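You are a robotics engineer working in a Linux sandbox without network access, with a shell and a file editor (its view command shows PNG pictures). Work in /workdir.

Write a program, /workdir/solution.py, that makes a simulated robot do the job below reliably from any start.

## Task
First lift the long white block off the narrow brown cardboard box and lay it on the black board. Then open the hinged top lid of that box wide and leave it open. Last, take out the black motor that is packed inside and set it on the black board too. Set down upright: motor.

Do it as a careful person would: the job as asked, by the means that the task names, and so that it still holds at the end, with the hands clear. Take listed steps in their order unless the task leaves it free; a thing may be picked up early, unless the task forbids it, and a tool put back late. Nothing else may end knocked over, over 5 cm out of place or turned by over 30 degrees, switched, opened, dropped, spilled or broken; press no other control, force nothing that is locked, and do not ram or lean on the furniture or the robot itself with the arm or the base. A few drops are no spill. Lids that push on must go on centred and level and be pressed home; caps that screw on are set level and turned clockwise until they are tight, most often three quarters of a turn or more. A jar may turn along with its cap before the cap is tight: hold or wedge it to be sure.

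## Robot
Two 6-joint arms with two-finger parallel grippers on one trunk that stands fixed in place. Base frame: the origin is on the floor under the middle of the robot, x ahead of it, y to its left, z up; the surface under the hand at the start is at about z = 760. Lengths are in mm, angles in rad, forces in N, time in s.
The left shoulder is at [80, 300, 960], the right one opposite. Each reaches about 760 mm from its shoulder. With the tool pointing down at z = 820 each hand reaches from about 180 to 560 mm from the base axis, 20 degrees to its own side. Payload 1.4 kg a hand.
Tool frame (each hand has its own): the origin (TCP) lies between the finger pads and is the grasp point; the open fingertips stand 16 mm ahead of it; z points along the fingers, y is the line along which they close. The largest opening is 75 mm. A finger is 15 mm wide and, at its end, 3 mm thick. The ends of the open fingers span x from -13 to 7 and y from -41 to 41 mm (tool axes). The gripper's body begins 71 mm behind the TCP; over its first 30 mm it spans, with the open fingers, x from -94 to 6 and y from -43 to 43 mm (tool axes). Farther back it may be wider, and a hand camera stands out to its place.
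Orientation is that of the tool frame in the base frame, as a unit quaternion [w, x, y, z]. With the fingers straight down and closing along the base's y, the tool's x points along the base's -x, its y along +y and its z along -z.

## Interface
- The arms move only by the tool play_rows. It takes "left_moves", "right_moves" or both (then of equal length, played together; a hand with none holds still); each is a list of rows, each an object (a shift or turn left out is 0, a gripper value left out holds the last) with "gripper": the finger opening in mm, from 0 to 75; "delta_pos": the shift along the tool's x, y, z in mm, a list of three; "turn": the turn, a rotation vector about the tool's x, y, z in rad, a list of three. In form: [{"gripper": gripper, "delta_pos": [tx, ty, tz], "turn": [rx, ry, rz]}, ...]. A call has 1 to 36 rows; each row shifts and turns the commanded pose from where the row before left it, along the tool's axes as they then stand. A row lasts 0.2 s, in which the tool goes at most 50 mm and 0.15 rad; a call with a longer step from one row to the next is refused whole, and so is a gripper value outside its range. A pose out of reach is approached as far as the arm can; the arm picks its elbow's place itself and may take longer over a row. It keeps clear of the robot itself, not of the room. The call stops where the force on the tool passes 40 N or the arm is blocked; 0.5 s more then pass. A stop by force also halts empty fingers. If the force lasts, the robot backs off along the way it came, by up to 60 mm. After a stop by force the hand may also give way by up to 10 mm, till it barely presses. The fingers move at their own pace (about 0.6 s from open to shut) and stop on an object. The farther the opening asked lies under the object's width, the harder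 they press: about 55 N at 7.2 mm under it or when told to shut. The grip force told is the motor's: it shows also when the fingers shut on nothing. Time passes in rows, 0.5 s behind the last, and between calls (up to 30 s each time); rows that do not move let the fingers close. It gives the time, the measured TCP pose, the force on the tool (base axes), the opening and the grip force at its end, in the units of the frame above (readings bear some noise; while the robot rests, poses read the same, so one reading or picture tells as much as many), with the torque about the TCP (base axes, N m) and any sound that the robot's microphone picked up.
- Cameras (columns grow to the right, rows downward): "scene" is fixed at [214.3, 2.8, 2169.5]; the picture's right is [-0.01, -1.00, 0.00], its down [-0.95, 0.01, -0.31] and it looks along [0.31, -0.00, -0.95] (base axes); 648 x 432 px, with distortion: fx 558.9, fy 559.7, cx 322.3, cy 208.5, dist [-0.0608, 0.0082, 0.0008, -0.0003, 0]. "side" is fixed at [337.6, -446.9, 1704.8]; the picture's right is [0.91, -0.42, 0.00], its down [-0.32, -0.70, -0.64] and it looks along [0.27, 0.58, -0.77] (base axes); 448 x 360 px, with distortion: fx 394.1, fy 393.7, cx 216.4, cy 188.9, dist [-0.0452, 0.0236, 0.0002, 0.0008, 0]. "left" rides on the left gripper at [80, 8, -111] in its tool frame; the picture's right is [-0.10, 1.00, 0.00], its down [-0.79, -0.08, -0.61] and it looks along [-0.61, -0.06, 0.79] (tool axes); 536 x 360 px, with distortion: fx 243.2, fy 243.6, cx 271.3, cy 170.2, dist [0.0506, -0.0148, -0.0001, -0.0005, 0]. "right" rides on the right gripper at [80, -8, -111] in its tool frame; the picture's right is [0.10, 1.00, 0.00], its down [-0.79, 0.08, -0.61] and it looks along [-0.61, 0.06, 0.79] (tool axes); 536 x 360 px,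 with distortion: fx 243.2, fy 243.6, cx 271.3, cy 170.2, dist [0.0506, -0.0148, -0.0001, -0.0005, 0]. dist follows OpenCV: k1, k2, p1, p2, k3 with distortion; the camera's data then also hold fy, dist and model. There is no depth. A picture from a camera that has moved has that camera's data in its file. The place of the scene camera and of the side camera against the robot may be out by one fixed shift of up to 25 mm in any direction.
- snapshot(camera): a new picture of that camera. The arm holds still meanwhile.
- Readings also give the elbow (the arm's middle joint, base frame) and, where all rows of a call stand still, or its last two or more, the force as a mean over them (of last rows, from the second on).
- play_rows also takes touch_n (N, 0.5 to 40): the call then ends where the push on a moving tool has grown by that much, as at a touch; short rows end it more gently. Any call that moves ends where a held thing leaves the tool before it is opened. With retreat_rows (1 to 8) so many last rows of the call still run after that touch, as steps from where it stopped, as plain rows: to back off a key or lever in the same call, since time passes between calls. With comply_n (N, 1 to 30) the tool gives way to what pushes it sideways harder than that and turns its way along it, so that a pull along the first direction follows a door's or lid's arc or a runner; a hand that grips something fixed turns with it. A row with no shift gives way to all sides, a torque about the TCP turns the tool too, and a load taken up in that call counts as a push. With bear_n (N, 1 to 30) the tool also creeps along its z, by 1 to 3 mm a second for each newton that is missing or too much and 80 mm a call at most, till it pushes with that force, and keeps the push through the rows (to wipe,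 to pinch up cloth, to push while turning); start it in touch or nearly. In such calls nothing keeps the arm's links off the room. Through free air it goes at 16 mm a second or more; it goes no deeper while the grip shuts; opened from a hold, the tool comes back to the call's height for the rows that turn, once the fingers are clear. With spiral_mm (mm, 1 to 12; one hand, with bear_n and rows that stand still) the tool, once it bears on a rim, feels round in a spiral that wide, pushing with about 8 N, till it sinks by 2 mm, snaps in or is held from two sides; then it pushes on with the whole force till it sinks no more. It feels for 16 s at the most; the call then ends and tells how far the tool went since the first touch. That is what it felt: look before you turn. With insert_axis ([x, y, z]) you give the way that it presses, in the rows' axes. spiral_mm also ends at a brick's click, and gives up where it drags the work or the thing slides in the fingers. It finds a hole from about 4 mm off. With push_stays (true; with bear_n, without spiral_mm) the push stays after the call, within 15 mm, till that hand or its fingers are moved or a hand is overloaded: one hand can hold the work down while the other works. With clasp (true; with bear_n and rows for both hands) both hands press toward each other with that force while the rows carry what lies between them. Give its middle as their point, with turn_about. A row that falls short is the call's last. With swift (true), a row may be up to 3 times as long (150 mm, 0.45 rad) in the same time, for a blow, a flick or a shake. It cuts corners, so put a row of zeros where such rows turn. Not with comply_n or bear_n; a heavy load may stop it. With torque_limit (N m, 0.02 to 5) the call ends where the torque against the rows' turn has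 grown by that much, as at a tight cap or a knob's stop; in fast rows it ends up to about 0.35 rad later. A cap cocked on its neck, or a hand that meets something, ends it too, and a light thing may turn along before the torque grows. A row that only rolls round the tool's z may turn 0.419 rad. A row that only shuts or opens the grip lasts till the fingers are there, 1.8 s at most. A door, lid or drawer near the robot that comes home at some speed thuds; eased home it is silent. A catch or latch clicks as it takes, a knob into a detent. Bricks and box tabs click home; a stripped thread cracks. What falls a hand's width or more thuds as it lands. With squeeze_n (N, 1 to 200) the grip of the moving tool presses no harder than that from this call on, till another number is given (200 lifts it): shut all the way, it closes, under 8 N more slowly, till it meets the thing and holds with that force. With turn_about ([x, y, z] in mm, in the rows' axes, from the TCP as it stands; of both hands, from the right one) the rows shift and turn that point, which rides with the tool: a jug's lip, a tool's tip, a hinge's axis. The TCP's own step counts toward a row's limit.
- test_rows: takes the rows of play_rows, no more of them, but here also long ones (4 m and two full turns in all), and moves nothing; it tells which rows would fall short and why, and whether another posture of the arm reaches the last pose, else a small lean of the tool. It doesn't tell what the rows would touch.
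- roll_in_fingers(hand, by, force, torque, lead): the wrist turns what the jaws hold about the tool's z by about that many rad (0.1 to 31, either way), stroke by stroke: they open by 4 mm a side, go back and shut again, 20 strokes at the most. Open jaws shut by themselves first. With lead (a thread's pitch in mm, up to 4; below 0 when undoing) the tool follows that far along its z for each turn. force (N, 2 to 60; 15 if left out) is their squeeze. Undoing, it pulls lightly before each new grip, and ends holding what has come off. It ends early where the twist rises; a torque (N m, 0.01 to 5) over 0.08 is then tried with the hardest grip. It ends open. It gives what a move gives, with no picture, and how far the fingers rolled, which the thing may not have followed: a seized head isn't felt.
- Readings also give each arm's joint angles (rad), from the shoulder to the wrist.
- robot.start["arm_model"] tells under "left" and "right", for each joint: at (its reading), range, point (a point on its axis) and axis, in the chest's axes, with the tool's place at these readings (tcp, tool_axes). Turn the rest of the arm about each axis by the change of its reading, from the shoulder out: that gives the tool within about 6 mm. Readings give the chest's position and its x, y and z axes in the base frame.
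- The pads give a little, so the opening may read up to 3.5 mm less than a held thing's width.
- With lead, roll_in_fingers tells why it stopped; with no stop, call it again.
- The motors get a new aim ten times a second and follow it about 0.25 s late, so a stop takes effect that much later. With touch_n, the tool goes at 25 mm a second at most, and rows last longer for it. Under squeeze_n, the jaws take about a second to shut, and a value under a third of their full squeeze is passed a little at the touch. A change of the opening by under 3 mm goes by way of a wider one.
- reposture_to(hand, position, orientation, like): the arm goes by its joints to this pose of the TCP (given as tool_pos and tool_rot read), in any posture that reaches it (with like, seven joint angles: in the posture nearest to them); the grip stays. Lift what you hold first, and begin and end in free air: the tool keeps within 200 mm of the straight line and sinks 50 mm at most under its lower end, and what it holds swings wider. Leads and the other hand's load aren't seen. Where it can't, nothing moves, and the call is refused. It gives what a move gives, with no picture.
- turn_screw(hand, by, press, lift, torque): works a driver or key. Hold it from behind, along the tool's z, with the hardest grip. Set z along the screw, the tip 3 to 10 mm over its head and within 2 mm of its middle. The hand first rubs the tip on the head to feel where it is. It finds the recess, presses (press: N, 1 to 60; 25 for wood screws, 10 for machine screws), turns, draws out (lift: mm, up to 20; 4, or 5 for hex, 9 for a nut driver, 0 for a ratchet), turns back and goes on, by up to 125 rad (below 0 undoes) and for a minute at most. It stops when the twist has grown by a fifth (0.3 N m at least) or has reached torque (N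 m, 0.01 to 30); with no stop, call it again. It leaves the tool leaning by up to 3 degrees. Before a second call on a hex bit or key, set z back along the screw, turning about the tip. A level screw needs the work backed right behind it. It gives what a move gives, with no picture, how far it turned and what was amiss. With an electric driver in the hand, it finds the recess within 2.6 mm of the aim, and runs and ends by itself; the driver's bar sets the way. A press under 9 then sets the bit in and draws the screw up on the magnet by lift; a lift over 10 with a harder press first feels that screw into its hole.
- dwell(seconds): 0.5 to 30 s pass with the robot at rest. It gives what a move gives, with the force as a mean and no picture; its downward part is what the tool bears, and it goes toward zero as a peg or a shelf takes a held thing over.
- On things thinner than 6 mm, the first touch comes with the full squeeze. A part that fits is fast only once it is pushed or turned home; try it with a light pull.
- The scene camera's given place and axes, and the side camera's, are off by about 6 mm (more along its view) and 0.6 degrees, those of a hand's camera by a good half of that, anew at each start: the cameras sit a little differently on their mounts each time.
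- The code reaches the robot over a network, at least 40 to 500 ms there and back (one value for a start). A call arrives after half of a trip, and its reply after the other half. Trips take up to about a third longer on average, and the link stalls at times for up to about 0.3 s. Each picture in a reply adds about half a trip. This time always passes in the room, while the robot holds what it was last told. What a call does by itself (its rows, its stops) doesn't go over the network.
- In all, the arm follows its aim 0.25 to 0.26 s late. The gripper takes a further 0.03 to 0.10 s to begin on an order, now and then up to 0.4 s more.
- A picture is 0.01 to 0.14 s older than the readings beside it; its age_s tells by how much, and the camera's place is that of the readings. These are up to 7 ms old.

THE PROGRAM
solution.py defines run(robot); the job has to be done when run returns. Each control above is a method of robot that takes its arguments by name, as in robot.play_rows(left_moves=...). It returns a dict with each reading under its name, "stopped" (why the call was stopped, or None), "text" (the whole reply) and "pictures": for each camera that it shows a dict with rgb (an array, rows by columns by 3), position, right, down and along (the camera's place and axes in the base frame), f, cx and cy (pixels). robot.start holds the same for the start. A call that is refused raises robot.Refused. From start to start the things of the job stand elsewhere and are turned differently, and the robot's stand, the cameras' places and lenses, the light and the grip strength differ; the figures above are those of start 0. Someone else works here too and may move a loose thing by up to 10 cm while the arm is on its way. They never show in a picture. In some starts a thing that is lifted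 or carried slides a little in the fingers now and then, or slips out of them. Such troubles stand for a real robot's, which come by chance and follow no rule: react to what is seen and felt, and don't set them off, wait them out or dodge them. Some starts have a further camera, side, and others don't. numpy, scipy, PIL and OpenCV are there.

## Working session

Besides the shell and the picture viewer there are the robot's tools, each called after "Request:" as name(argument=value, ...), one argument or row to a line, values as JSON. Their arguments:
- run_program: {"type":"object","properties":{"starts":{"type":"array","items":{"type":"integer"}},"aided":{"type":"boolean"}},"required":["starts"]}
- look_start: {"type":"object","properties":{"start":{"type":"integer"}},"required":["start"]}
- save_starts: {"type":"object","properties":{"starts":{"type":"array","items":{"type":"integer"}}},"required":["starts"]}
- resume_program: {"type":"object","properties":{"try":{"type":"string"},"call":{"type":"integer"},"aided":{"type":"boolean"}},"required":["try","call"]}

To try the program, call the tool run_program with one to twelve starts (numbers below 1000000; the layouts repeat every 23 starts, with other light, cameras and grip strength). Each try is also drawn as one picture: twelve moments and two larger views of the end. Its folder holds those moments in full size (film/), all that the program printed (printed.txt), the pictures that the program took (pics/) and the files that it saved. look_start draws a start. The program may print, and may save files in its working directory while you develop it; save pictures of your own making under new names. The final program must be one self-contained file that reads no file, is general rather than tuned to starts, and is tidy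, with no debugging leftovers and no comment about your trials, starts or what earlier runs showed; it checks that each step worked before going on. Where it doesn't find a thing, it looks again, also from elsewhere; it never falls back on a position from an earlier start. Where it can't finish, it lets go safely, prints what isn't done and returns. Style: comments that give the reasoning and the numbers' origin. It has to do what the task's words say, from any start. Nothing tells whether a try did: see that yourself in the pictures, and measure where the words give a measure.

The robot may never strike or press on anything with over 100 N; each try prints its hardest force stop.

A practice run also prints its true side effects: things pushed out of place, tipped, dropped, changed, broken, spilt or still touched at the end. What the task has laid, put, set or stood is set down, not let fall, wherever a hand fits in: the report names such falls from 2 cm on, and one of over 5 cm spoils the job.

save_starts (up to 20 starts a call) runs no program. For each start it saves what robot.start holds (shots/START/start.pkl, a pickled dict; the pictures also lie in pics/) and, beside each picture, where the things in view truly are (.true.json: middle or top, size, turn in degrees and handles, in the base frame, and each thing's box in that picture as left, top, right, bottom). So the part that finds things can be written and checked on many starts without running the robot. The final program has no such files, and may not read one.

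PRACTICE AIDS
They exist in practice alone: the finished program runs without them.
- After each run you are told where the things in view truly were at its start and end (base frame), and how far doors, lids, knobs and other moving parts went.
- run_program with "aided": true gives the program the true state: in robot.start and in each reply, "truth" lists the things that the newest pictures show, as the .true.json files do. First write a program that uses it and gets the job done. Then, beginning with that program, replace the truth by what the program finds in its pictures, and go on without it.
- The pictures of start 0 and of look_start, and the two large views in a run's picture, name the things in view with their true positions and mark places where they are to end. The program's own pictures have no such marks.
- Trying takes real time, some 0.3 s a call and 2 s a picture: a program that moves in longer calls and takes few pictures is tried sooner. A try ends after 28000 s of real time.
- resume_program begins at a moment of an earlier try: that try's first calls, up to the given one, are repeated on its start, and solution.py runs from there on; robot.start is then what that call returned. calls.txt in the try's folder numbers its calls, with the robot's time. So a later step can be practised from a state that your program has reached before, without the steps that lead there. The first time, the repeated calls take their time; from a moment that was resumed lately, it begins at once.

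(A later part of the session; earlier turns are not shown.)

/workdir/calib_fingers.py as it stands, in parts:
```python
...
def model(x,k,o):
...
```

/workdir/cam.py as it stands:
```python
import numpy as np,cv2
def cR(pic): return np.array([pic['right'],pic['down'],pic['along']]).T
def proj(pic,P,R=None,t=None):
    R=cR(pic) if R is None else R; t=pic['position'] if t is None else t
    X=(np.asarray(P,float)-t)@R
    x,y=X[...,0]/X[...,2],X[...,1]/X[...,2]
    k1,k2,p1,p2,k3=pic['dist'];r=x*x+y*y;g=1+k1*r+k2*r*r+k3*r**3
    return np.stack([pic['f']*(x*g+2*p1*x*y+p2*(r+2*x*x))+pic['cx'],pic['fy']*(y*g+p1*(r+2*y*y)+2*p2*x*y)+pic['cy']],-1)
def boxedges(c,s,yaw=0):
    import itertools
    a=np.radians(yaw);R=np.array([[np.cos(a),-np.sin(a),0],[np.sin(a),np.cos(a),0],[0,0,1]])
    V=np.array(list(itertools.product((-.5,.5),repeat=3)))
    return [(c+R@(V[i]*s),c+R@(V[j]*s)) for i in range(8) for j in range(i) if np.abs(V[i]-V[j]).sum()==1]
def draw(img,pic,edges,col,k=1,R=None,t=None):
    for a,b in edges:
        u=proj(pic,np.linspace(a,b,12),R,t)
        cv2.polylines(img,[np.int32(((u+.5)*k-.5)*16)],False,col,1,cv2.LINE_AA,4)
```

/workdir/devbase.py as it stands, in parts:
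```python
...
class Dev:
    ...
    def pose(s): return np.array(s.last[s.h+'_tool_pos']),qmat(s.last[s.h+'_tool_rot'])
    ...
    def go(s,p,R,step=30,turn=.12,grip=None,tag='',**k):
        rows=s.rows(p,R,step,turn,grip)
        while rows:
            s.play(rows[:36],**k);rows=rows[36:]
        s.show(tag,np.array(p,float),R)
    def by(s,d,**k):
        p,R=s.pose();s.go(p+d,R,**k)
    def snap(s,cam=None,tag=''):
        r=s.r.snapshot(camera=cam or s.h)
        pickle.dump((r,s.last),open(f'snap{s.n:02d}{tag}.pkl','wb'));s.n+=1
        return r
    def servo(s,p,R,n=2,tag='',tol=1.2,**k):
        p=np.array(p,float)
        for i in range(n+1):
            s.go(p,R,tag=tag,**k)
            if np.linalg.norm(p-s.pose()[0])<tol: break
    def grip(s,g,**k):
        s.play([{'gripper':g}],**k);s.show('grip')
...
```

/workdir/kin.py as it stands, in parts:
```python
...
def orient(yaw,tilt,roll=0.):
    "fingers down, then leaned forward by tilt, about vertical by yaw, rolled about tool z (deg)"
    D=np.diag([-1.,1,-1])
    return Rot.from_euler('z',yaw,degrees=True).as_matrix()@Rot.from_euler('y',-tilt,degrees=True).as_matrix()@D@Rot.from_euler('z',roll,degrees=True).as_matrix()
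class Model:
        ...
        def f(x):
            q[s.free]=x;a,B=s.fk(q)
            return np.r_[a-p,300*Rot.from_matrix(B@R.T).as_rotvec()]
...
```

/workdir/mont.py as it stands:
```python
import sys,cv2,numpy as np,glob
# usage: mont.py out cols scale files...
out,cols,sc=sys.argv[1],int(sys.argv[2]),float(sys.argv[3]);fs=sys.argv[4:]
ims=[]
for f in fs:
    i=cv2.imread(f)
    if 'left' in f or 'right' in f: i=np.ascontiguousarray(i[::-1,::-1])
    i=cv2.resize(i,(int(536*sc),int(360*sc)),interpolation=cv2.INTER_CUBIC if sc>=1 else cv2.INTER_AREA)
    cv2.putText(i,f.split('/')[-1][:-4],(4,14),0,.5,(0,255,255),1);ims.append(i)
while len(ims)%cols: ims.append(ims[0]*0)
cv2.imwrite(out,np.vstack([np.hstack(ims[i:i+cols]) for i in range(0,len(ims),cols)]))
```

View /workdir/v/a.png

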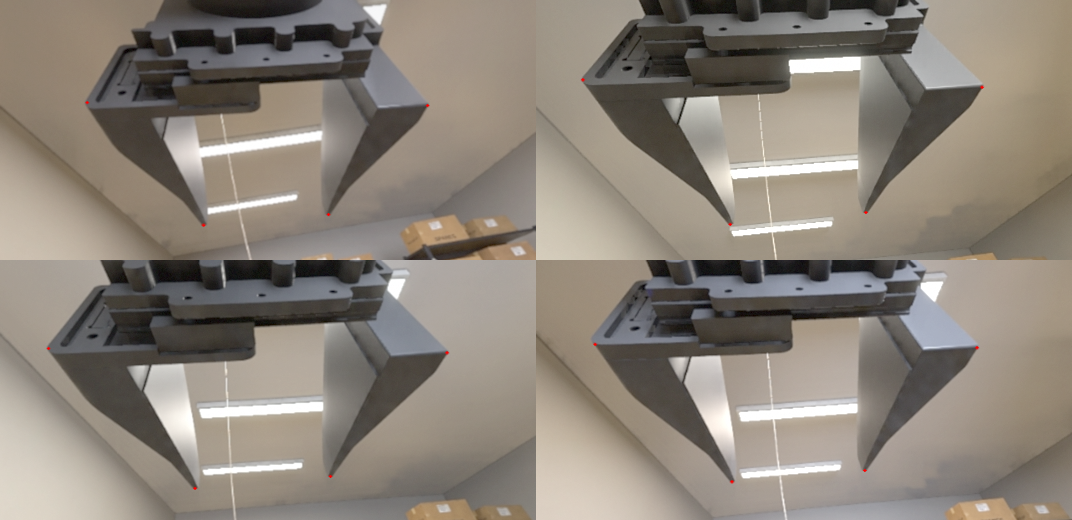

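```bash
cd /workdir
cat > vis.py <<'E'
import cv2
import numpy as np
from scipy.ndimage import map_coordinates
from scipy.optimize import least_squares
from scipy.spatial.transform import Rotation as Rot

def rotvec(v): return Rot.from_rotvec(v).as_matrix()
def rot_z(a):
    c,s=np.cos(a),np.sin(a);return np.array([[c,-s,0],[s,c,0],[0,0,1.]])
def qmat(q): return Rot.from_quat([q[1],q[2],q[3],q[0]]).as_matrix()

class Lens:
    def __init__(s,pic):
        s.f=np.array([pic['f'],pic.get('fy',pic['f'])]);s.c=np.array([pic['cx'],pic['cy']])
        s.dist=np.array(pic.get('dist',np.zeros(5)),float);s.rgb=pic['rgb'].astype(np.float32)
    def pixel(s,X):
        z=np.maximum(X[...,2],1.)
        x,y=np.clip(X[...,0]/z,-1.6,1.6),np.clip(X[...,1]/z,-1.6,1.6)
        k1,k2,p1,p2,k3=s.dist;r=np.minimum(x*x+y*y,2.5);g=1+r*(k1+r*(k2+r*k3))
        return np.stack([x*g+2*p1*x*y+p2*(r+2*x*x),y*g+p1*(r+2*y*y)+2*p2*x*y],-1)*s.f+s.c
    def ray(s,uv):
        K=np.array([[s.f[0],0,s.c[0]],[0,s.f[1],s.c[1]],[0,0,1]])
        n=cv2.undistortPoints(np.asarray(uv,float).reshape(-1,1,2),K,s.dist).reshape(-1,2)
        return np.c_[n,np.ones(len(n))]
    def inside(s,uv,m=3):
        h,w=s.rgb.shape[:2];return (uv[...,0]>m)&(uv[...,0]<w-1-m)&(uv[...,1]>m)&(uv[...,1]<h-1-m)
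def sample(img,uv,order=1): return map_coordinates(img,[uv[...,1],uv[...,0]],order=order,mode='nearest')

MARKS=np.array([[6.5,1.5,16],[6.5,-1.5,16],[5,23.3,-67.2],[6.4,-24.5,-59.2]])
C0=np.array([80,8,-111.]);_al=np.array([-.609,-.06,.791]);_al/=np.linalg.norm(_al);_ri=np.array([-.098,.995,0]);_ri-=_al*(_al@_ri);_ri/=np.linalg.norm(_ri);R0=np.array([_ri,np.cross(_al,_ri),_al]).T
def calibrate(pic,opening):
    L=Lens(pic);V=MARKS+np.outer([1,-1,1,-1],[0,opening/2,0]);u=L.pixel((V-C0)@R0)
    K=4;g=cv2.GaussianBlur(L.rgb.mean(2),(0,0),.6);m=[]
    for q,d in zip(u,([0,-1],[0,-1],[1,-.1],[-1,-.1])):
        r=22 if d[0]==0 else 45
        x0,y0=np.int32(q)-r;w=cv2.resize(g[y0:y0+2*r,x0:x0+2*r],None,fx=K,fy=K,interpolation=cv2.INTER_CUBIC)
        lo,hi=np.percentile(w,2),np.percentile(w,50 if d[0]==0 else 70)
        n,lab,st,_=cv2.connectedComponentsWithStats(np.uint8(w<(lo+hi)/2))
        ys,xs=np.nonzero(lab==1+st[1:,4].argmax());P=(np.c_[xs,ys]+.5)/K-.5+[x0,y0];s=P@d
        m.append(P[s>s.max()-.6].mean(0))
    def res(x): return np.r_[(L.pixel((V-C0-x[:3])@(rotvec(x[3:])@R0))-m).ravel(),.5*x/[6,6,6,.006,.006,.006]]
    r=least_squares(res,np.zeros(6),loss='soft_l1',f_scale=.5,x_scale=[1,1,1,.002,.002,.002])
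    return C0+r.x[:3],rotvec(r.x[3:])@R0,np.abs(r.fun[:8]).max()

def gripper_mask(L,mount,opening,grow=4):
    c,R=mount;o=opening/2;m=np.zeros(L.rgb.shape[:2],np.uint8)
    parts=[[(7,s*o,16),(7,s*(o+3),16),(0,s*o,16),(-13,s*o,-2),(-62,s*o,-62),(7,s*(o+7),-18),(7,s*(o+25),-56),(7,s*(o+25),-68),(7,s*o,-68),(-40,s*(o+25),-68)] for s in (1,-1)]
    parts.append([(x,y,z) for x in (7,-60) for y in (-46,46) for z in (-62,-110)])
    for P in parts:
        cv2.fillConvexPoly(m,cv2.convexHull(np.int32(L.pixel((np.array(P,float)-c)@R))),1)
    return cv2.dilate(m,np.ones((2*grow+1,)*2,np.uint8))

def edge_samples(edges):
    """edges: (a, b, outward, count, kind)"""
    P,T,O,K=[],[],[],[]
    for i,(a,b,out,n,kind) in enumerate(edges):
        a,b=np.array(a,float),np.array(b,float)
        P.append(a+np.outer((np.arange(n)+.5)/n*.92+.04,b-a));T+=[(b-a)/np.linalg.norm(b-a)]*n;O+=[out]*n;K+=[(i,kind)]*n
    K=np.array(K);return np.vstack(P),np.array(T),np.array(O,float),K[:,0],K[:,1]
def normals(pix,P,T,O):
    u=pix(P);t=pix(P+T)-u;t/=np.linalg.norm(t,axis=-1,keepdims=True)+1e-9
    n=np.stack([-t[...,1],t[...,0]],-1)
    return u,t,n*np.sign(((pix(P+O)-u)*n).sum(-1,keepdims=True))
STEP,LINE=0,1
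def find_edges(img,u,t,n,kind,reach):
    s=np.arange(-reach-3,reach+3.01,.25)
    q=u[:,None]+n[:,None]*s[:,None]
    prof=sum(sample(img,q+k*t[:,None]) for k in (-1.5,0,1.5))/3
    step=prof[:,8:-16]-prof[:,16:-8]
    line=np.minimum(prof[:,:-24],prof[:,24:])-prof[:,12:-12]
    G=np.where((kind==LINE)[:,None],line,step);s=s[12:-12]
    j=(G*(1-.4*(s/reach)**2)).argmax(1)
    top=G[np.arange(len(j)),j]
    near=(np.abs(s-s[j][:,None])<=1.5)*np.maximum(G-.6*top[:,None],0)
    return (near*s).sum(1)/(near.sum(1)+1e-9),top
def refine(L,img,hidden,place,model,x,x0,sigma,reaches,least=12):
    P,T,O,E,K=model
    for reach in reaches:
        u,t,n=normals(lambda Q:L.pixel(place(x,Q)),P,T,O)
        d,g=find_edges(img,u,t,n,K,reach)
        seen=L.inside(u)&(sample(hidden,u,0)==0);tgt=u+n*d[:,None]
        ok=seen&(g>least)&(sample(hidden,tgt,0)==0)
        def res(z):
            y=z*sigma;e=((L.pixel(place(y,P[ok]))-tgt[ok])*n[ok]).sum(1)
            c=max(.6,reach/4)
            return np.r_[np.sign(e)*c*np.sqrt(np.log1p((e/c)**2)),(y-x0)/sigma*c*1.5]
        x=least_squares(res,x/sigma,method='lm').x*sigma
    e=((L.pixel(place(x,P))-tgt)*n).sum(1)
    return x,seen,ok&(np.abs(e)<1.2),e,tgt
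def search(L,img,hidden,place,model,x0,sigma,spans=(10,8,6,5,4,3),count=2500,seed=0):
    P,T,O,E,K=(a[model[4]==STEP][::2] for a in model)
    rng=np.random.default_rng(seed);X=x0+rng.normal(size=(count,len(x0)))*sigma
    for i,span in enumerate(spans):
        soft=cv2.GaussianBlur(img,(0,0),span/2.5)
        u,t,n=normals(lambda Q:L.pixel(place(X,Q)),P,T,O)
        w=L.inside(u)&(sample(hidden,u,0)==0)
        v=np.where(w,sample(soft,u-span*n,0)-sample(soft,u+span*n,0),.25)
        score=v.mean(1)-.004*(((X-x0)/sigma)**2).sum(1)
        best=X[np.argsort(-score)[:40]]
        X=np.vstack([best,best[rng.integers(0,40,count//3)]+rng.normal(size=(count//3,len(x0)))*best.std(0)*.5])
    return best[0],score.max()
def ramp(v,a,b): return np.clip((v-a)/(b-a),0,1).astype(np.float32)
def cardboard(rgb):
    R,G,B=rgb[...,0],rgb[...,1],rgb[...,2]
    return ramp(G,70,110)*(.6+.4*ramp(R-B,15,40))
def box_model(F=-98,W=35.5,top=875,gap=(-95.5,873.5),far=98,low=760):
    e=[((F+5,s*W,top),(far,s*W,top),(0,s,0),24,STEP) for s in (1,-1)]
    e+=[((F,s*W,low),(F,s*W,top-3),(0,s,0),14,STEP) for s in (1,-1)]
    e+=[((F,-W,low),(F,W,low),(0,0,-1),12,STEP),((far,-W,top),(far,W,top),(1,0,0),10,STEP),((gap[0],-W+3,gap[1]),(gap[0],W-3,gap[1]),(-1,0,0),14,LINE)]
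    return edge_samples(e)
def hand_place(p,R,mount,box):
    """x: shift of the TCP and turn of the tool (base axes) against the reading"""
    c,M=mount;B=rot_z(box[2]);o=np.array([box[0],box[1],0])
    def place(x,Q):
        W=Q@B.T+o-p-x[...,None,:3]
        return ((W@rotvec(x[...,3:]))@R-c)@M
    return place
E
cat > t1.py <<'E'
from vis import *
import pickle,time
np.set_printoptions(precision=1,suppress=True,linewidth=200)
def overlay(L,u,seen,good):
    im=L.rgb[:,:,::-1].astype(np.uint8).copy()
    for q,s,g in zip(u,seen,good):
        if s: cv2.circle(im,tuple(np.int32(q*16)),18,(0,200,0) if g else (0,0,255),-1,cv2.LINE_AA,4)
    return im
if __name__=='__main__':
  ims=[];D=[]
  for s,y in ((0,160),(3,160),(5,210),(8,160)):
    ld=lambda i:pickle.load(open(f'runs/006_start{s}/snap{i:02d}.pkl','rb'))
    r,l=ld(0);*mount,e=calibrate(r['pictures']['left'],l['left_opening']);print(s,mount[0],e)
    for i in (4,5,6,7):
        t0=time.time();r,l=ld(i);L=Lens(r['pictures']['left']);p=np.array(l['left_tool_pos']);R=qmat(l['left_tool_rot'])
        hid=gripper_mask(L,mount,l['left_opening']);place=hand_place(p,R,mount,(591,y,0));M=box_model()
        sig=np.array([30,30,6,.06,.06,.06]);x0=np.zeros(6)
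        x,sc=search(L,cardboard(L.rgb),hid,place,M,x0,sig)
        x,seen,good,e,tgt=refine(L,L.rgb[...,:2].mean(2),hid,place,M,x,x0,sig,(8,5,3,2,2))
        print('  ',i,round(sc,2),x[:3],np.degrees(x[3:]),'tool',np.degrees(R.T@x[3:]),good.sum(),seen.sum(),np.round(e[good].std(),2),round(time.time()-t0,2))
        im=overlay(L,L.pixel(place(x,M[0])),seen,good)
        cv2.drawContours(im,cv2.findContours(hid,0,1)[0],-1,(255,200,0),1)
        ims.append(im[::-1,::-1][:,60:476]);D.append((L,place,x,tgt,good))
  cv2.imwrite('v/a.png',np.vstack([np.hstack(ims[i:i+4]) for i in (0,4,8,12)]))
E
python3 t1.py
```

```text
0 [  84.4    9.1 -115.6] 0.2978891577839704
   4 0.82 [-3.2  3.7  0.7] [ 4.4  0.8 -4.2] tool [-3.1  0.8  5.3] 110 112 0.23 0.32
   5 0.59 [-3.7  1.1  1.1] [ 4.2  1.  -4.4] tool [-2.5  1.   5.5] 82 86 0.22 0.33
   6 0.53 [-3.5  0.5 -1.2] [ 4.4  1.5 -3.7] tool [-2.1  1.5  5.3] 52 68 0.26 0.48
   7 0.72 [-2.6  3.  -0.5] [ 5.   1.3 -3.6] tool [-2.9  1.2  5.4] 94 101 0.31 0.39
3 [  78.3    6.6 -104.6] 0.3257832131702685
   4 0.67 [-3.  -2.3  7.1] [-2.  -3.8 -1. ] tool [ 2.2 -3.9  0.4] 84 88 0.12 0.34
   5 0.56 [-4.5 -2.8  6.7] [-1.8 -3.2 -1.3] tool [ 2.1 -3.2  0.6] 71 76 0.16 0.34
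   6 0.47 [-3.6 -2.9  8.7] [-1.6 -2.9 -1.7] tool [ 2.2 -2.9  0.8] 50 57 0.2 0.33
   7 0.53 [-4.3 -1.2  8.3] [-1.5 -3.2 -1.2] tool [ 1.9 -3.2  0.4] 81 88 0.21 0.3
5 [  76.8    6.6 -105.8] 0.2536919344067883
   4 0.69 [-3.1  1.3  1.6] [ 0.4 -0.1  1.5] tool [-0.8 -0.  -1.3] 103 109 0.29 0.33
   5 0.6 [-3.6 -0.3  2.4] [0.1 0.3 1.4] tool [-0.5  0.3 -1.3] 75 79 0.28 0.32
   6 0.5 [-3.8 -1.2  1.4] [-0.2  0.5  1. ] tool [-0.4  0.5 -0.9] 47 57 0.23 0.31
   7 0.62 [-3.7  2.2  1.8] [0.1 0.6 1.4] tool [-0.7  0.6 -1.2] 84 96 0.27 0.31
8 [  80.6    7.1 -107.2] 0.994585586833864
   4 0.36 [-1.4  0.2  1.3] [ 0.8 -1.4  0.2] tool [-0.9 -1.4  0.1] 91 100 0.23 0.31
   5 0.36 [-2.4 -2.3  1.8] [ 0.6 -1.3  0.1] tool [-0.6 -1.3  0.1] 68 80 0.23 0.33
   6 0.41 [-3.6 -3.4  1.8] [ 0.9 -1.  -0. ] tool [-0.8 -1.   0.5] 43 57 0.17 0.33
   7 0.49 [-0.9 -0.3  2.4] [ 1.  -0.3  0.6] tool [-1.2 -0.3 -0.1] 77 98 0.31 0.47
```

View /workdir/v/a.png

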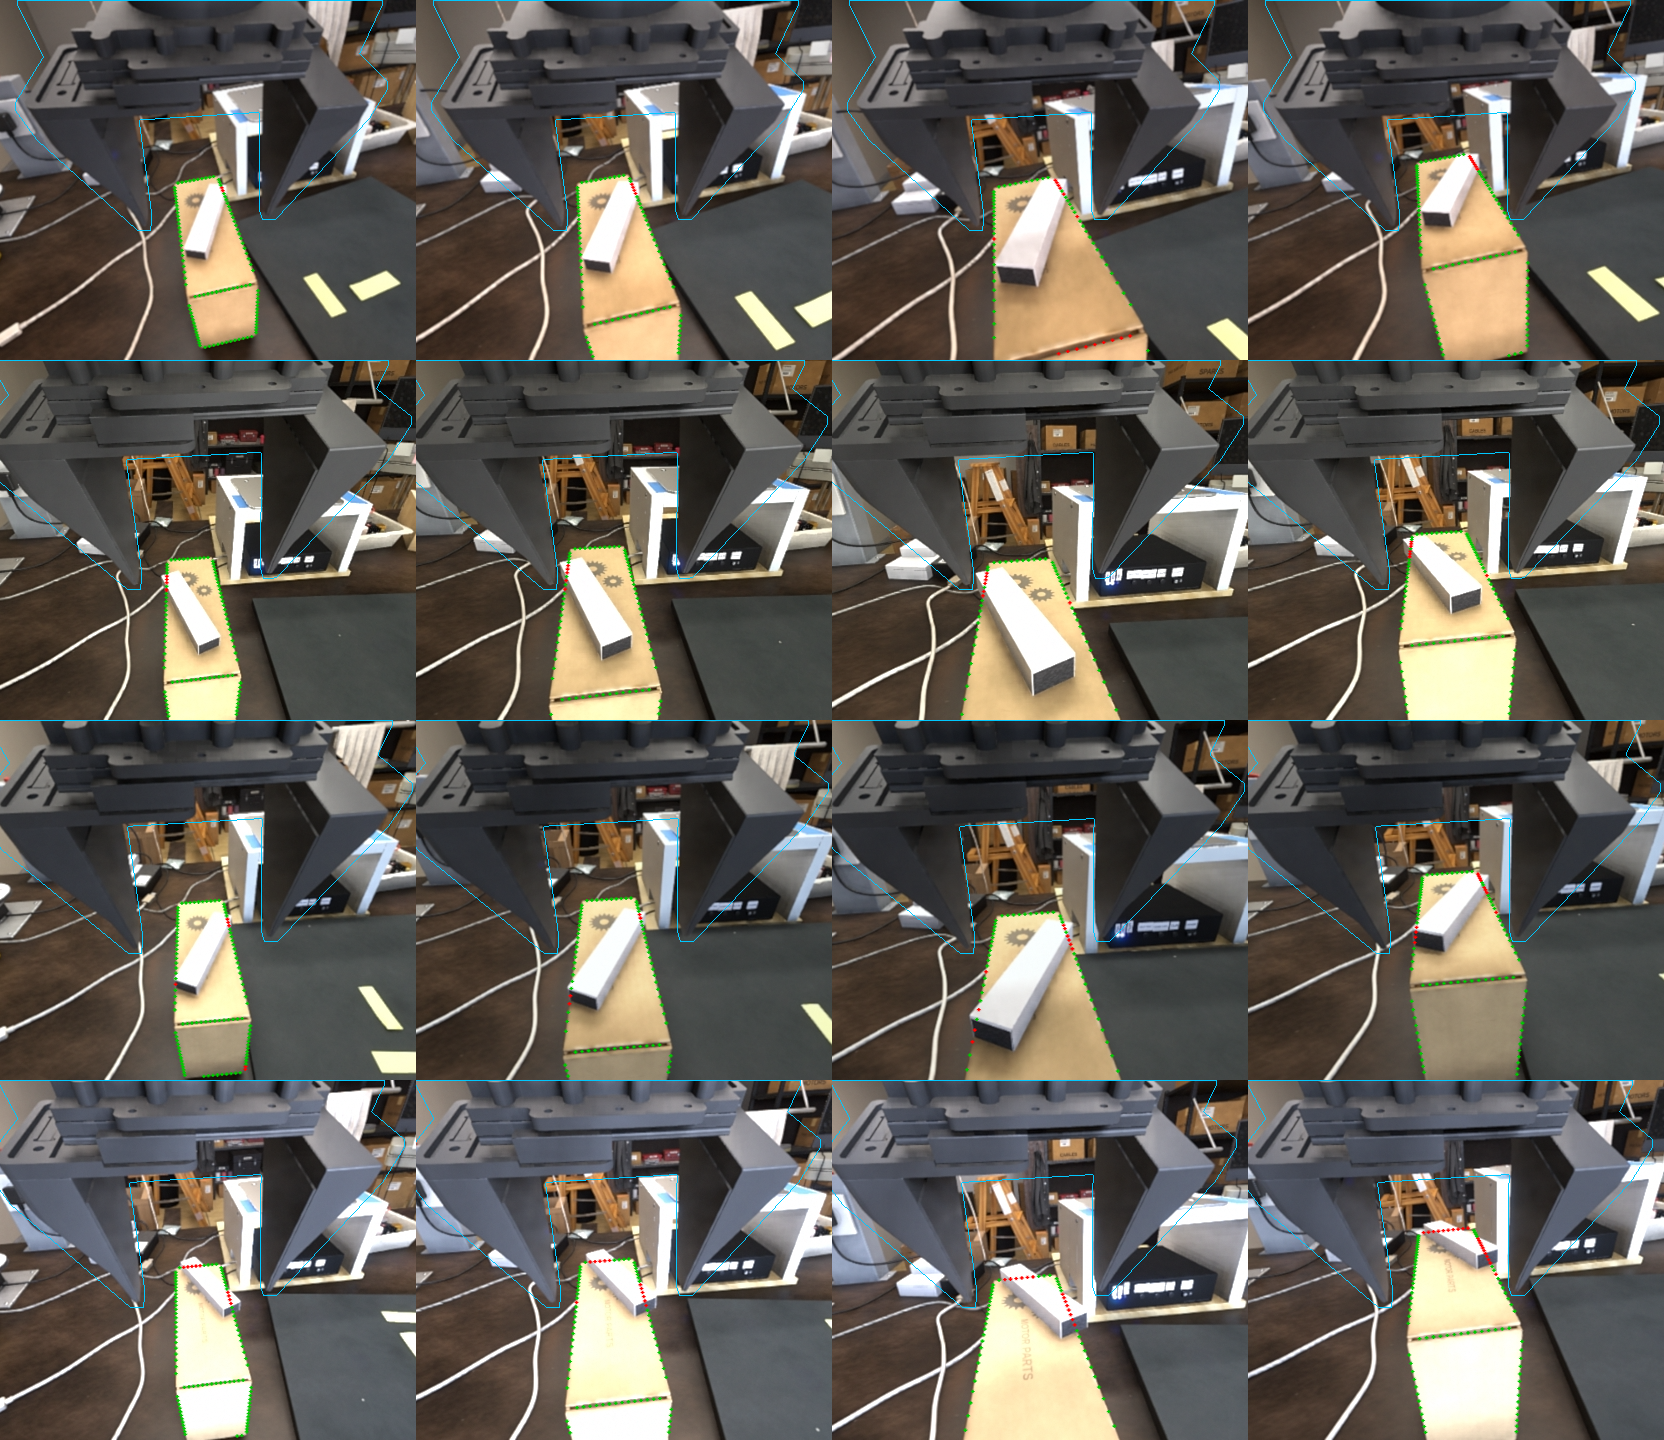

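```bash
cd /workdir
cat > devvis.py <<'E'
class VDev(Dev):
    def __init__(s,robot,box=(591,160,0)):
        super().__init__(robot);s.box=np.array(box,float);s.d=np.zeros(3);s.E=np.eye(3);s.first=True
    def calib(s):
        s.go([450,280,1020],orient(0,30),grip=75);s.go([480,300,1080],orient(0,90))
        r=s.snap();*s.mount,e=calibrate(r['pictures']['left'],s.last['left_opening']);print('mount',s.mount[0],e)
    def true(s):
        p,R=s.pose();return p+s.d,R@s.E
    def look(s,M=None,tag=''):
        r=s.snap();L=Lens(r['pictures']['left']);p,R=s.true();op=s.last['left_opening']
        hid=gripper_mask(L,s.mount,op);place=hand_place(p,R,s.mount,s.box);M=M or box_model()
        x=x0=np.zeros(6)
        if s.first:
            sig=np.array([30,30,6,.06,.06,.06]);x,sc=search(L,cardboard(L.rgb),hid,place,M,x0,sig);s.first=False;re=(8,5,3,2,2)
        else: sig=np.array([5,5,4,.02,.02,.02]);re=(14,8,5,3,2,2)
        x,seen,good,e,tgt=refine(L,L.rgb[...,:2].mean(2),hid,place,M,x,x0,sig,re)
        s.d=s.d+x[:3];s.E=s.pose()[1].T@rotvec(x[3:])@R
        p,R=s.true();tips=np.array([p+R@[6.5,k*op/2,16] for k in (1,-1)])
        print('  look',tag,s.d,np.degrees(Rot.from_matrix(s.E).as_rotvec()),good.sum(),seen.sum(),'tips',tips[0],tips[1])
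        im=L.rgb[:,:,::-1].astype(np.uint8).copy()
        for q,a,g in zip(L.pixel(place(x,M[0])),seen,good):
            if a: cv2.circle(im,tuple(np.int32(q*16)),14,(0,200,0) if g else (0,0,255),-1,cv2.LINE_AA,4)
        cv2.imwrite(f'ov{s.n-1:02d}_left.png',im)
    def tip(s,q,R,n=0,**k):
        "mid-point of the fingertips to q"
        s.servo(np.array(q,float)-R@[6.5,0,16]-s.d,R@s.E.T,n=n,**k)
    def state(s,cam='scene'):
        r=s.r.snapshot(camera=cam)
        for t in r.get('truth',[]):
            if t['name']=='cardboard box lid': print('    lid',t['now'],t['pivot'],end='')
            if t['name']=='cardboard box': print('    box',t['centre'],t['yaw'],t['tilt'],t['foot_top_z'],end='')
            if 'motor' in t['name']: print('   ',{k:v for k,v in t.items() if k!='box'},end='')
        print()
E
cat > mk.sh <<'E'
#!/bin/bash
cat kin.py vis.py devbase.py devvis.py "$@" > solution.py
E
cat > e5.py <<'E'
def run(robot):
    d=VDev(robot);d.calib()
    d.go([480,160,980],orient(0,20));d.look()
    R=orient(0,22)
    d.tip([512,160,900],R,n=1);d.look()
    d.tip([512,160,884],R,n=2,tol=.8);d.look()
    d.tip([512,160,879],R,n=2,tol=.8);d.look()
E
./mk.sh e5.py
```

```text
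(no output)
```

Request:
resume_program(
  try="004_start0",
  call=31,
  aided=true,
)

```text
start 0: the program ran to its end; ended at 44 s after 16 calls; force stops 0; side effects: none; picture: runs/007_start0/film.png
truly, at the start (base frame, mm): white block middle [592.0, 156.0, 883.0]; black board middle [515.0, -78.0, 768.0], turned -170.0 degrees; cardboard box lid middle [588.0, 160.0, 874.0], turned to -0.0 degrees (shut 0.0, open 150.0); yellow sticky flag middle [524.0, -318.0, 760.0], turned 138.0 degrees; flat usb plug middle [466.0, 456.0, 764.0], turned -5.0 degrees; small screwdriver middle [563.0, -394.0, 767.0], turned -53.0 degrees; usb lead middle [616.0, 304.0, 764.0]; cardboard box middle [591.0, 160.0, 816.0], turned 90.0 degrees; data plug middle [562.0, 456.0, 764.0], turned 30.0 degrees; eraser middle [450.0, -520.0, 766.0], turned -110.0 degrees; sticky note pad middle [610.0, -439.0, 769.0], turned -70.0 degrees; yellow sticky flag middle [513.0, -42.0, 779.0], turned 101.0 degrees; yellow pencil middle [664.0, -426.0, 764.0], turned -92.0 degrees; yellow sticky flag middle [518.0, 24.0, 777.0], turned 8.0 degrees; data lead middle [717.0, 243.0, 766.0]; jog button middle [630.0, 570.0, 803.0], slid to -0.0 (shut 0.0, open 3.0)
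truly, at the end (base frame, mm): white block middle [423.0, -19.0, 785.0]; black board middle [515.0, -78.0, 768.0], turned -170.0 degrees; cardboard box lid middle [588.0, 160.0, 874.0], turned to -0.0 degrees (shut 0.0, open 150.0); cardboard box middle [591.0, 160.0, 816.0], turned 90.0 degrees; yellow sticky flag middle [524.0, -318.0, 760.0], turned 138.0 degrees; yellow sticky flag middle [518.0, 24.0, 777.0], turned 8.0 degrees; usb lead middle [616.0, 304.0, 764.0]; yellow sticky flag middle [513.0, -42.0, 779.0], turned 101.0 degrees; small screwdriver middle [563.0, -394.0, 767.0], turned -53.0 degrees; data lead middle [717.0, 243.0, 766.0]; eraser middle [450.0, -520.0, 766.0], turned -110.0 degrees; sticky note pad middle [610.0, -439.0, 769.0], turned -70.0 degrees; self test button middle [752.0, -16.0, 798.0], slid to -0.0 (shut 0.0, open 2.0); yellow pencil middle [664.0, -426.0, 764.0], turned -92.0 degrees; data plug middle [562.0, 456.0, 764.0], turned 30.0 degrees; flat usb plug middle [466.0, 456.0, 764.0], turned -5.0 degrees
truly, parts that move: cardboard box lid turns from 0 (shut) to 150 (open) degrees: -0 at the start, -0 to -0 on the way, -0 at the end; jog button slides from 0 (shut) to 3 (open) mm: -0 at the start, -0 to -0 on the way, -0 at the end; self test button slides from 0 (shut) to 2 (open) mm: -0 at the start, -0 to -0 on the way, -0 at the end
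 t 29.6 pos [ 449.1  281.6 1016.6] err [-0.9  1.6 -3.4] [-0.04  0.09  0.58] F [3.1, -2.4, 0.0] op 74.6 0.1 
 t 32.1 pos [ 479.4  300.  1090.4] err [-0.6  0.  10.4] [-0.24 -0.81  0.24] F [-0.1, -0.7, 1.3] op 74.6 0.1 
mount [  84.13    8.35 -115.43] 0.552336196789156
 t 35.2 pos [479.  164.6 977.4] err [-1.   4.6 -2.6] [ 0.29 -0.15 -0.3 ] F [-10.9, 3.7, -4.4] op 74.6 0.1 
  look  [-3.09  3.29  0.94] [-2.8   0.68  5.76] 112 112 tips [478.28 206.46 964.31] [472.09 132.39 957.99]
 t 37.1 pos [516.5 152.2 921.7] err [ 1.38 -4.51  5.37] [-0.07 -0.21 -0.44] F [-1.4, 0.2, 2.6] op 74.6 0.0 
 t 38.0 pos [513.4 155.9 912.3] err [-1.72 -0.81 -4.03] [0.21 0.64 0.3 ] F [1.0, -0.5, 1.4] op 74.6 0.1 
  look  [-3.89  0.91  0.12] [-2.74  0.88  5.83] 99 99 tips [509.09 194.16 895.27] [509.35 119.56 895.04]
 t 39.2 pos [516.2 160.  899.3] err [ 0.27  0.91 -1.85] [-0.27  0.13  0.25] F [2.5, -1.3, 1.9] op 74.6 0.1 
 t 40.0 pos [516.  159.8 899.3] err [ 0.07  0.71 -1.85] [-0.11  0.13  0.04] F [2.9, -1.3, 1.8] op 74.6 0.0 
 t 40.9 pos [515.9 159.5 899.3] err [-0.03  0.41 -1.85] [-0.11  0.13  0.04] F [-2.4, 0.2, -1.2] op 74.6 0.0 
  look  [-3.33  1.52 -0.44] [-2.97  0.92  5.53] 104 104 tips [512.21 198.31 881.58] [512.75 123.71 881.6 ]
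 t 42.0 pos [516.7 158.7 897.2] err [1.34 0.22 0.49] [ 0.02 -0.18  0.32] F [6.6, -2.0, 1.2] op 74.6 0.1 
 t 42.9 pos [515.4 158.2 895.7] err [ 0.04 -0.28 -1.01] [-0.06  0.06  0.06] F [3.4, -0.3, 0.1] op 74.6 0.1 
 t 43.8 pos [515.2 158.3 895.6] err [-0.16 -0.18 -1.11] [0.05 0.06 0.08] F [3.5, -1.2, -0.2] op 74.6 0.1 
  look  [-2.86  2.9  -0.52] [-3.    0.91  5.37] 105 106 tips [512.13 198.5  877.83] [512.45 123.91 877.8 ]
```

```bash
cd /workdir; cat > e6.py <<'E'
def run(robot):
    d=VDev(robot);d.mount=(np.array([84.3,8.7,-115.5]),rotvec(np.radians([.04,-.47,-.07]))@R0)
    d.d=np.array([-2.86,2.9,-.52]);d.E=rotvec(np.radians([-3,.91,5.37]));d.first=False
    R=orient(0,22)
    d.tip([512,160,871],R);d.look();d.state()
    d.grip(0,squeeze_n=5);d.look();d.state()
    for i in range(5):
        d.by([0,0,5],step=2.5);d.snap();d.state()
E
./mk.sh e6.py
```

```text
(no output)
```

Request:
resume_program(
  try="007_start0",
  call=47,
  aided=true,
)

```text
start 0: the program ran to its end; ended at 55 s after 21 calls; force stops 0; side effects: carton lid is still touched; picture: runs/008_start0/film.png
truly, at the start (base frame, mm): white block middle [592.0, 156.0, 883.0]; black board middle [515.0, -78.0, 768.0], turned -170.0 degrees; cardboard box lid middle [588.0, 160.0, 874.0], turned to -0.0 degrees (shut 0.0, open 150.0); yellow sticky flag middle [524.0, -318.0, 760.0], turned 138.0 degrees; flat usb plug middle [466.0, 456.0, 764.0], turned -5.0 degrees; small screwdriver middle [563.0, -394.0, 767.0], turned -53.0 degrees; usb lead middle [616.0, 304.0, 764.0]; cardboard box middle [591.0, 160.0, 816.0], turned 90.0 degrees; data plug middle [562.0, 456.0, 764.0], turned 30.0 degrees; eraser middle [450.0, -520.0, 766.0], turned -110.0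 degrees; sticky note pad middle [610.0, -439.0, 769.0], turned -70.0 degrees; yellow sticky flag middle [513.0, -42.0, 779.0], turned 101.0 degrees; yellow pencil middle [664.0, -426.0, 764.0], turned -92.0 degrees; yellow sticky flag middle [518.0, 24.0, 777.0], turned 8.0 degrees; data lead middle [717.0, 243.0, 766.0]; jog button middle [630.0, 570.0, 803.0], slid to -0.0 (shut 0.0, open 3.0)
truly, at the end (base frame, mm): white block middle [423.0, -19.0, 785.0]; black board middle [515.0, -78.0, 768.0], turned -170.0 degrees; cardboard box lid middle [585.0, 161.0, 881.0], turned to 4.3 degrees (shut 0.0, open 150.0); cardboard box middle [588.0, 161.0, 816.0], turned 90.0 degrees; yellow sticky flag middle [524.0, -318.0, 760.0], turned 138.0 degrees; yellow sticky flag middle [518.0, 24.0, 777.0], turned 8.0 degrees; usb lead middle [616.0, 304.0, 764.0]; yellow sticky flag middle [513.0, -42.0, 779.0], turned 101.0 degrees; small screwdriver middle [563.0, -394.0, 767.0], turned -53.0 degrees; eraser middle [450.0, -520.0, 766.0], turned -110.0 degrees; data lead middle [717.0, 243.0, 766.0]; sticky note pad middle [610.0, -439.0, 769.0], turned -70.0 degrees; yellow pencil middle [664.0, -426.0, 764.0], turned -92.0 degrees; self test button middle [752.0, -16.0, 798.0], slid to -0.0 (shut 0.0, open 2.0); flat usb plug middle [466.0, 456.0, 764.0], turned -5.0 degrees; data plug middle [562.0, 456.0, 764.0], turned 30.0 degrees
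truly, parts that move: cardboard box lid turns from 0 (shut) to 150 (open) degrees: -0 at the start, -0 to 4.3 on the way, 4.3 at the end; jog button slides from 0 (shut) to 3 (open) mm: -0 at the start, -0 to -0 on the way, -0 at the end; self test button slides from 0 (shut) to 2 (open) mm: -0 at the start, -0 to -0 on the way, -0 at the end
 t 44.8 pos [514.2 157.9 891.7] err [-0.69  0.8   2.91] [0.07 0.05 0.01] F [3.0, -0.8, 1.0] op 74.9 0.1 
  look  [-3.05  3.85 -1.3 ] [-3.23  1.15  5.35] 106 108 tips [510.95 199.28 873.31] [511.1  124.38 872.96]
    lid -0.0 [689.0, 160.0, 874.0]    box [591.0, 160.0, 816.0] 90.0 0 [760.0, 873.0]
grip t 47.1 pos [514.1 157.7 891.7]  F [3.4, -1.2, 0.5] op 70.4 6.8 
  look  [-3.06  3.19 -1.26] [-3.38  1.28  5.23] 102 104 tips [510.83 196.17 873.34] [511.   125.77 873.  ]
    lid -0.0 [689.0, 160.0, 874.0]    box [591.0, 160.0, 816.0] 90.0 0 [760.0, 873.0]
 t 48.9 pos [514.  157.6 892. ] err [-0.1 -0.1 -4.7] [0. 0. 0.] F [-0.3, -0.1, -1.5] op 70.4 6.5 
    lid 0.0 [689.0, 160.0, 874.0]    box [591.0, 160.0, 816.0] 90.0 0 [760.0, 873.0]
 t 50.3 pos [512.4 158.4 892.4] err [-1.6  0.8 -4.6] [ 0.23  0.45 -0.08] F [-3.5, 2.1, -3.6] op 70.5 7.4 
    lid 0.1 [687.0, 160.0, 874.0]    box [589.0, 161.0, 816.0] 90.0 0 [760.0, 873.0]
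 t 51.8 pos [511.8 158.9 897.8] err [-0.6  0.5  0.4] [-0.01  0.36 -0.02] F [0.5, -0.1, -2.7] op 70.4 5.3 
    lid 1.8 [686.0, 160.0, 874.0]    box [588.0, 161.0, 816.0] 90.0 0 [760.0, 873.0]
 t 53.2 pos [512.  158.6 900.5] err [ 0.2 -0.3 -2.3] [0.11 0.12 0.02] F [-0.5, -0.2, -2.4] op 70.4 5.3 
    lid 2.6 [686.0, 160.0, 874.0]    box [588.0, 161.0, 816.0] 90.0 0 [760.0, 873.0]
 t 54.6 pos [512.3 158.6 905.4] err [ 0.3  0.  -0.1] [0. 0. 0.] F [1.5, 0.4, -2.4] op 70.4 5.3 
    lid 4.3 [686.0, 160.0, 874.0]    box [588.0, 161.0, 816.0] 90.0 0 [760.0, 873.0]
```

```bash
cd /workdir
cat > e7.py <<'E'
def run(robot):
    d=VDev(robot);d.mount=(np.array([84.3,8.7,-115.5]),rotvec(np.radians([.04,-.47,-.07]))@R0)
    d.d=np.array([-3.06,3.2,-1.3]);d.E=rotvec(np.radians([-3.4,1.3,5.2]));d.first=False
    H=np.array([686,161,874.]);r=177
    for a in (10,20,30,40,50,60,70,80,90,100,110):
        t=np.radians(a)
        d.tip(H+[-r*np.cos(t),0,r*np.sin(t)],orient(0,22+a*.55),step=8);d.state()
        if a%30==0: d.snap()
    d.grip(75);d.state();d.snap()
    d.by([-60,0,0]);d.state();d.snap()
    d.go([540,160,1000],orient(0,20));d.snap();d.state()
    d.go([540,160,930],orient(0,10));d.snap();d.state('left')
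    d.go([590,160,930],orient(0,30));d.snap();d.state('left');d.state('side')
E
./mk.sh e7.py
```

```text
(no output)
```

Request:
resume_program(
  try="008_start0",
  call=68,
  aided=true,
)

```text
start 0: the program ran to its end; ended at 84 s after 41 calls; force stops 0; side effects: carton was pushed out of place; picture: runs/009_start0/film.png
truly, at the start (base frame, mm): white block middle [592.0, 156.0, 883.0]; black board middle [515.0, -78.0, 768.0], turned -170.0 degrees; cardboard box lid middle [588.0, 160.0, 874.0], turned to -0.0 degrees (shut 0.0, open 150.0); yellow sticky flag middle [524.0, -318.0, 760.0], turned 138.0 degrees; flat usb plug middle [466.0, 456.0, 764.0], turned -5.0 degrees; small screwdriver middle [563.0, -394.0, 767.0], turned -53.0 degrees; usb lead middle [616.0, 304.0, 764.0]; cardboard box middle [591.0, 160.0, 816.0], turned 90.0 degrees; data plug middle [562.0, 456.0, 764.0], turned 30.0 degrees; eraser middle [450.0, -520.0, 766.0], turned -110.0 degrees; sticky note pad middle [610.0, -439.0, 769.0], turned -70.0 degrees; yellow sticky flag middle [513.0, -42.0, 779.0], turned 101.0 degrees; yellow pencil middle [664.0, -426.0, 764.0], turned -92.0 degrees; yellow sticky flag middle [518.0, 24.0, 777.0], turned 8.0 degrees; data lead middle [717.0, 243.0, 766.0]; jog button middle [630.0, 570.0, 803.0], slid to -0.0 (shut 0.0, open 3.0)
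truly, at the end (base frame, mm): white block middle [423.0, -19.0, 785.0]; black board middle [515.0, -78.0, 768.0], turned -170.0 degrees; cardboard box lid middle [668.0, 159.0, 906.0], turned to 18.4 degrees (shut 0.0, open 150.0); long stepper motor middle [666.0, 159.0, 796.0], turned 87.0 degrees; cardboard box middle [666.0, 159.0, 816.0], turned 87.0 degrees; yellow sticky flag middle [524.0, -318.0, 760.0], turned 138.0 degrees; yellow sticky flag middle [518.0, 24.0, 777.0], turned 8.0 degrees; usb lead middle [616.0, 304.0, 764.0]; data lead middle [717.0, 243.0, 766.0]; small screwdriver middle [563.0, -394.0, 767.0], turned -53.0 degrees; yellow sticky flag middle [513.0, -42.0, 779.0], turned 101.0 degrees; eraser middle [450.0, -520.0, 766.0], turned -110.0 degrees; sticky note pad middle [610.0, -439.0, 769.0], turned -70.0 degrees; self test button middle [752.0, -16.0, 798.0], slid to -0.0 (shut 0.0, open 2.0); home button middle [752.0, -40.0, 797.0], slid to -0.0 (shut 0.0, open 2.0); yellow pencil middle [664.0, -426.0, 764.0], turned -92.0 degrees
truly, parts that move: cardboard box lid turns from 0 (shut) to 150 (open) degrees: -0 at the start, -0 to 42.2 on the way, 18.4 at the end; jog button slides from 0 (shut) to 3 (open) mm: -0 at the start, -0 to -0 on the way, -0 at the end; self test button slides from 0 (shut) to 2 (open) mm: -0 at the start, -0 to -0 on the way, -0 at the end; clear button slides from 0 (shut) to 2 (open) mm: -0 at the start, -0 to -0 on the way, -0 at the end; home button slides from 0 (shut) to 2 (open) mm: -0 at the start, -0 to -0 on the way, -0 at the end; control box power switch turns from -9 (shut) to 9 (open) degrees: 9 at the start, 9 to 9 on the way, 9 at the end
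59.0, 816.0] 88.0 0 [760.0, 873.0]
 t 72.5 pos [ 704.2  156.1 1060.3] err [-1.47 -1.7   0.76] [ 0.32  0.05 -0.49] F [-8.2, 2.5, -1.6] op 0.1 42.7 
    lid 35.6 [730.0, 156.0, 874.0]    {'name': 'long stepper motor', 'centre': [632.0, 159.0, 796.0], 'size': [42.0, 42.0, 67.0], 'yaw': 88.0, 'tilt': 0, 'foot_top_z': [763.0, 830.0]}    box [632.0, 159.0, 816.0] 88.0 0 [760.0, 873.0]
 t 74.3 pos [ 737.8  159.  1051. ] err [3.22 1.2  0.84] [-0.34 -0.17  0.24] F [-10.4, 2.0, -0.8] op 0.1 42.5 
    lid 27.5 [757.0, 156.0, 874.0]    {'name': 'long stepper motor', 'centre': [660.0, 158.0, 796.0], 'size': [42.0, 42.0, 67.0], 'yaw': 89.0, 'tilt': 0, 'foot_top_z': [763.0, 830.0]}    box [659.0, 158.0, 816.0] 89.0 0 [760.0, 873.0]
grip t 75.8 pos [ 738.6  159.5 1052.3]  F [-3.1, 0.9, -1.0] op 75.1 0.0 
    lid 27.5 [757.0, 156.0, 874.0]    {'name': 'long stepper motor', 'centre': [660.0, 158.0, 796.0], 'size': [42.0, 42.0, 67.0], 'yaw': 89.0, 'tilt': 0, 'foot_top_z': [763.0, 830.0]}    box [659.0, 158.0, 816.0] 89.0 0 [760.0, 873.0]
 t 77.2 pos [ 683.2  160.4 1042. ] err [  4.6   0.9 -10.3] [ 0.25  0.47 -0.12] F [10.0, -2.2, 1.4] op 75.1 0.0 
    lid 19.7 [757.0, 156.0, 874.0]    box [659.0, 158.0, 816.0] 89.0 0 [760.0, 873.0]
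 t 80.2 pos [ 550.3  158.5 1018. ] err [10.3 -1.5 18. ] [-0.91 -6.49  0.54] F [-1.9, 1.4, -0.7] op 75.1 0.1 
    lid 19.7 [757.0, 156.0, 874.0]    {'name': 'long stepper motor', 'centre': [660.0, 158.0, 796.0], 'size': [42.0, 42.0, 67.0], 'yaw': 89.0, 'tilt': 0, 'foot_top_z': [763.0, 830.0]}    box [659.0, 158.0, 816.0] 89.0 0 [760.0, 873.0]
 t 81.7 pos [556.4 153.2 966. ] err [16.4 -6.8 36. ] [ -1.97 -10.73   0.17] F [-5.9, 1.2, -2.3] op 75.1 0.0 
    lid 19.7 [757.0, 156.0, 874.0]    {'name': 'long stepper motor', 'centre': [660.0, 158.0, 796.0], 'size': [42.0, 42.0, 67.0], 'yaw': 89.0, 'tilt': 0, 'foot_top_z': [763.0, 830.0]}    box [659.0, 158.0, 816.0] 89.0 0 [760.0, 873.0]
 t 83.1 pos [549.3 168.4 905.5] err [-40.7   8.4 -24.5] [ 2.17 10.19  0.34] F [11.3, -4.6, 2.5] op 75.1 0.1 
    lid 19.0 [764.0, 154.0, 874.0]    {'name': 'long stepper motor', 'centre': [666.0, 159.0, 796.0], 'size': [42.0, 42.0, 67.0], 'yaw': 87.0, 'tilt': 0, 'foot_top_z': [763.0, 830.0]}    box [666.0, 159.0, 816.0] 87.0 0 [760.0, 873.0]
    lid 18.7 [764.0, 154.0, 874.0]    {'name': 'long stepper motor', 'centre': [666.0, 159.0, 796.0], 'size': [42.0, 42.0, 67.0], 'yaw': 87.0, 'tilt': 0, 'foot_top_z': [763.0, 830.0]}    box [666.0, 159.0, 816.0] 87.0 0 [760.0, 873.0]
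```

```bash
cd /workdir; sed -e "s/{'name': 'long stepper motor'.*\]}//" runs/009_start0/printed.txt | cut -c1-150 | head -20; ls runs/009_start0/pics | grep -v json | tr '\n' ' '; python3 mont.py v/a.png 3 1 $(ls runs/009_start0/pics/*left.png | tail -10 | head -6)
```

```text
 t 56.2 pos [513.5 158.4 927.6] err [0.37 0.6  4.37] [0.01 0.18 0.23] F [7.0, -2.1, 1.5] op 70.2 5.7 
    lid 11.4 [686.0, 160.0, 874.0]    box [588.0, 161.0, 817.0] 90.0 0 [760.0, 873.0]
 t 57.8 pos [519.4 158.2 953.4] err [-0.07  0.4   0.6 ] [-0.21  0.06  0.41] F [2.0, 1.1, -1.9] op 70.2 4.7 
    lid 20.0 [686.0, 160.0, 874.0]    box [588.0, 161.0, 817.0] 90.0 0 [760.0, 873.0]
 t 59.5 pos [528.8 157.7 977.3] err [-2.1  -0.1  -3.07] [-0.27  0.37  0.37] F [2.9, -0.4, 0.3] op 70.1 5.4 
    lid 28.2 [686.0, 159.0, 874.0]    box [588.0, 160.0, 817.0] 89.0 0 [760.0, 873.0]
 t 61.5 pos [ 543.2  156.9 1001.3] err [-3.83 -0.9  -3.8 ] [ 0.07  0.68 -0.37] F [2.7, -0.3, -1.6] op 70.1 5.9 
    lid 37.1 [687.0, 157.0, 874.0]        box [589.0, 159.0, 817.0] 89.0 0 [760.0, 874.0]
 t 63.2 pos [ 556.5  157.  1020.1] err [-10.84  -0.8   -6.12] [ 0.15  2.29 -1.03] F [-2.2, 0.3, -1.5] op 60.5 0.1 stopped in row 5 (left hand): the he
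    lid 42.2 [686.0, 157.0, 874.0]        box [588.0, 159.0, 816.0] 88.0 0 [760.0, 873.0]
 t 65.4 pos [ 584.8  156.6 1041.4] err [-6.38 -1.2  -1.69] [-0.1   0.81 -0.04] F [-9.0, 2.4, -4.1] op 27.4 0.0 
    lid 42.2 [686.0, 157.0, 874.0]        box [588.0, 159.0, 816.0] 88.0 0 [760.0, 873.0]
 t 67.4 pos [ 618.7  157.3 1056.3] err [ 0.9  -0.5   1.14] [-0.04  0.24 -0.07] F [-6.9, 0.9, -2.3] op 0.1 42.2 
    lid 42.2 [686.0, 157.0, 874.0]        box [588.0, 159.0, 816.0] 88.0 0 [760.0, 873.0]
 t 69.0 pos [ 646.1  157.4 1061.7] err [-0.25 -0.4  -0.36] [ 0.2  -0.49  0.04] F [-5.8, 1.3, -2.8] op 0.1 42.4 
    lid 42.2 [686.0, 157.0, 874.0]        box [588.0, 159.0, 816.0] 88.0 0 [760.0, 873.0]
 t 70.7 pos [ 676.2  158.3 1064.5] err [0.25 0.5  0.96] [-0.18  0.41  0.34] F [-7.7, 1.3, -2.5] op 0.1 42.2 
    lid 42.2 [686.0, 157.0, 874.0]        box [588.0, 159.0, 816.0] 88.0 0 [760.0, 873.0]
 t 72.5 pos [ 704.2  156.1 1060.3] err [-1.47 -1.7   0.76] [ 0.32  0.05 -0.49] F [-8.2, 2.5, -1.6] op 0.1 42.7 
    lid 35.6 [730.0, 156.0, 874.0]        box [632.0, 159.0, 816.0] 88.0 0 [760.0, 873.0]
081_scene.png 083_scene.png 085_scene.png 087_scene.png 088_left.png 090_scene.png 092_scene.png 094_scene.png 095_left.png 097_scene.png 099_scene.png 101_scene.png 102_left.png 104_scene.png 106_scene.png 108_scene.png 109_left.png 111_scene.png 112_left.png 114_left.png 115_scene.png 117_left.png 118_left.png 120_left.png 121_left.png 122_side.png 
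```

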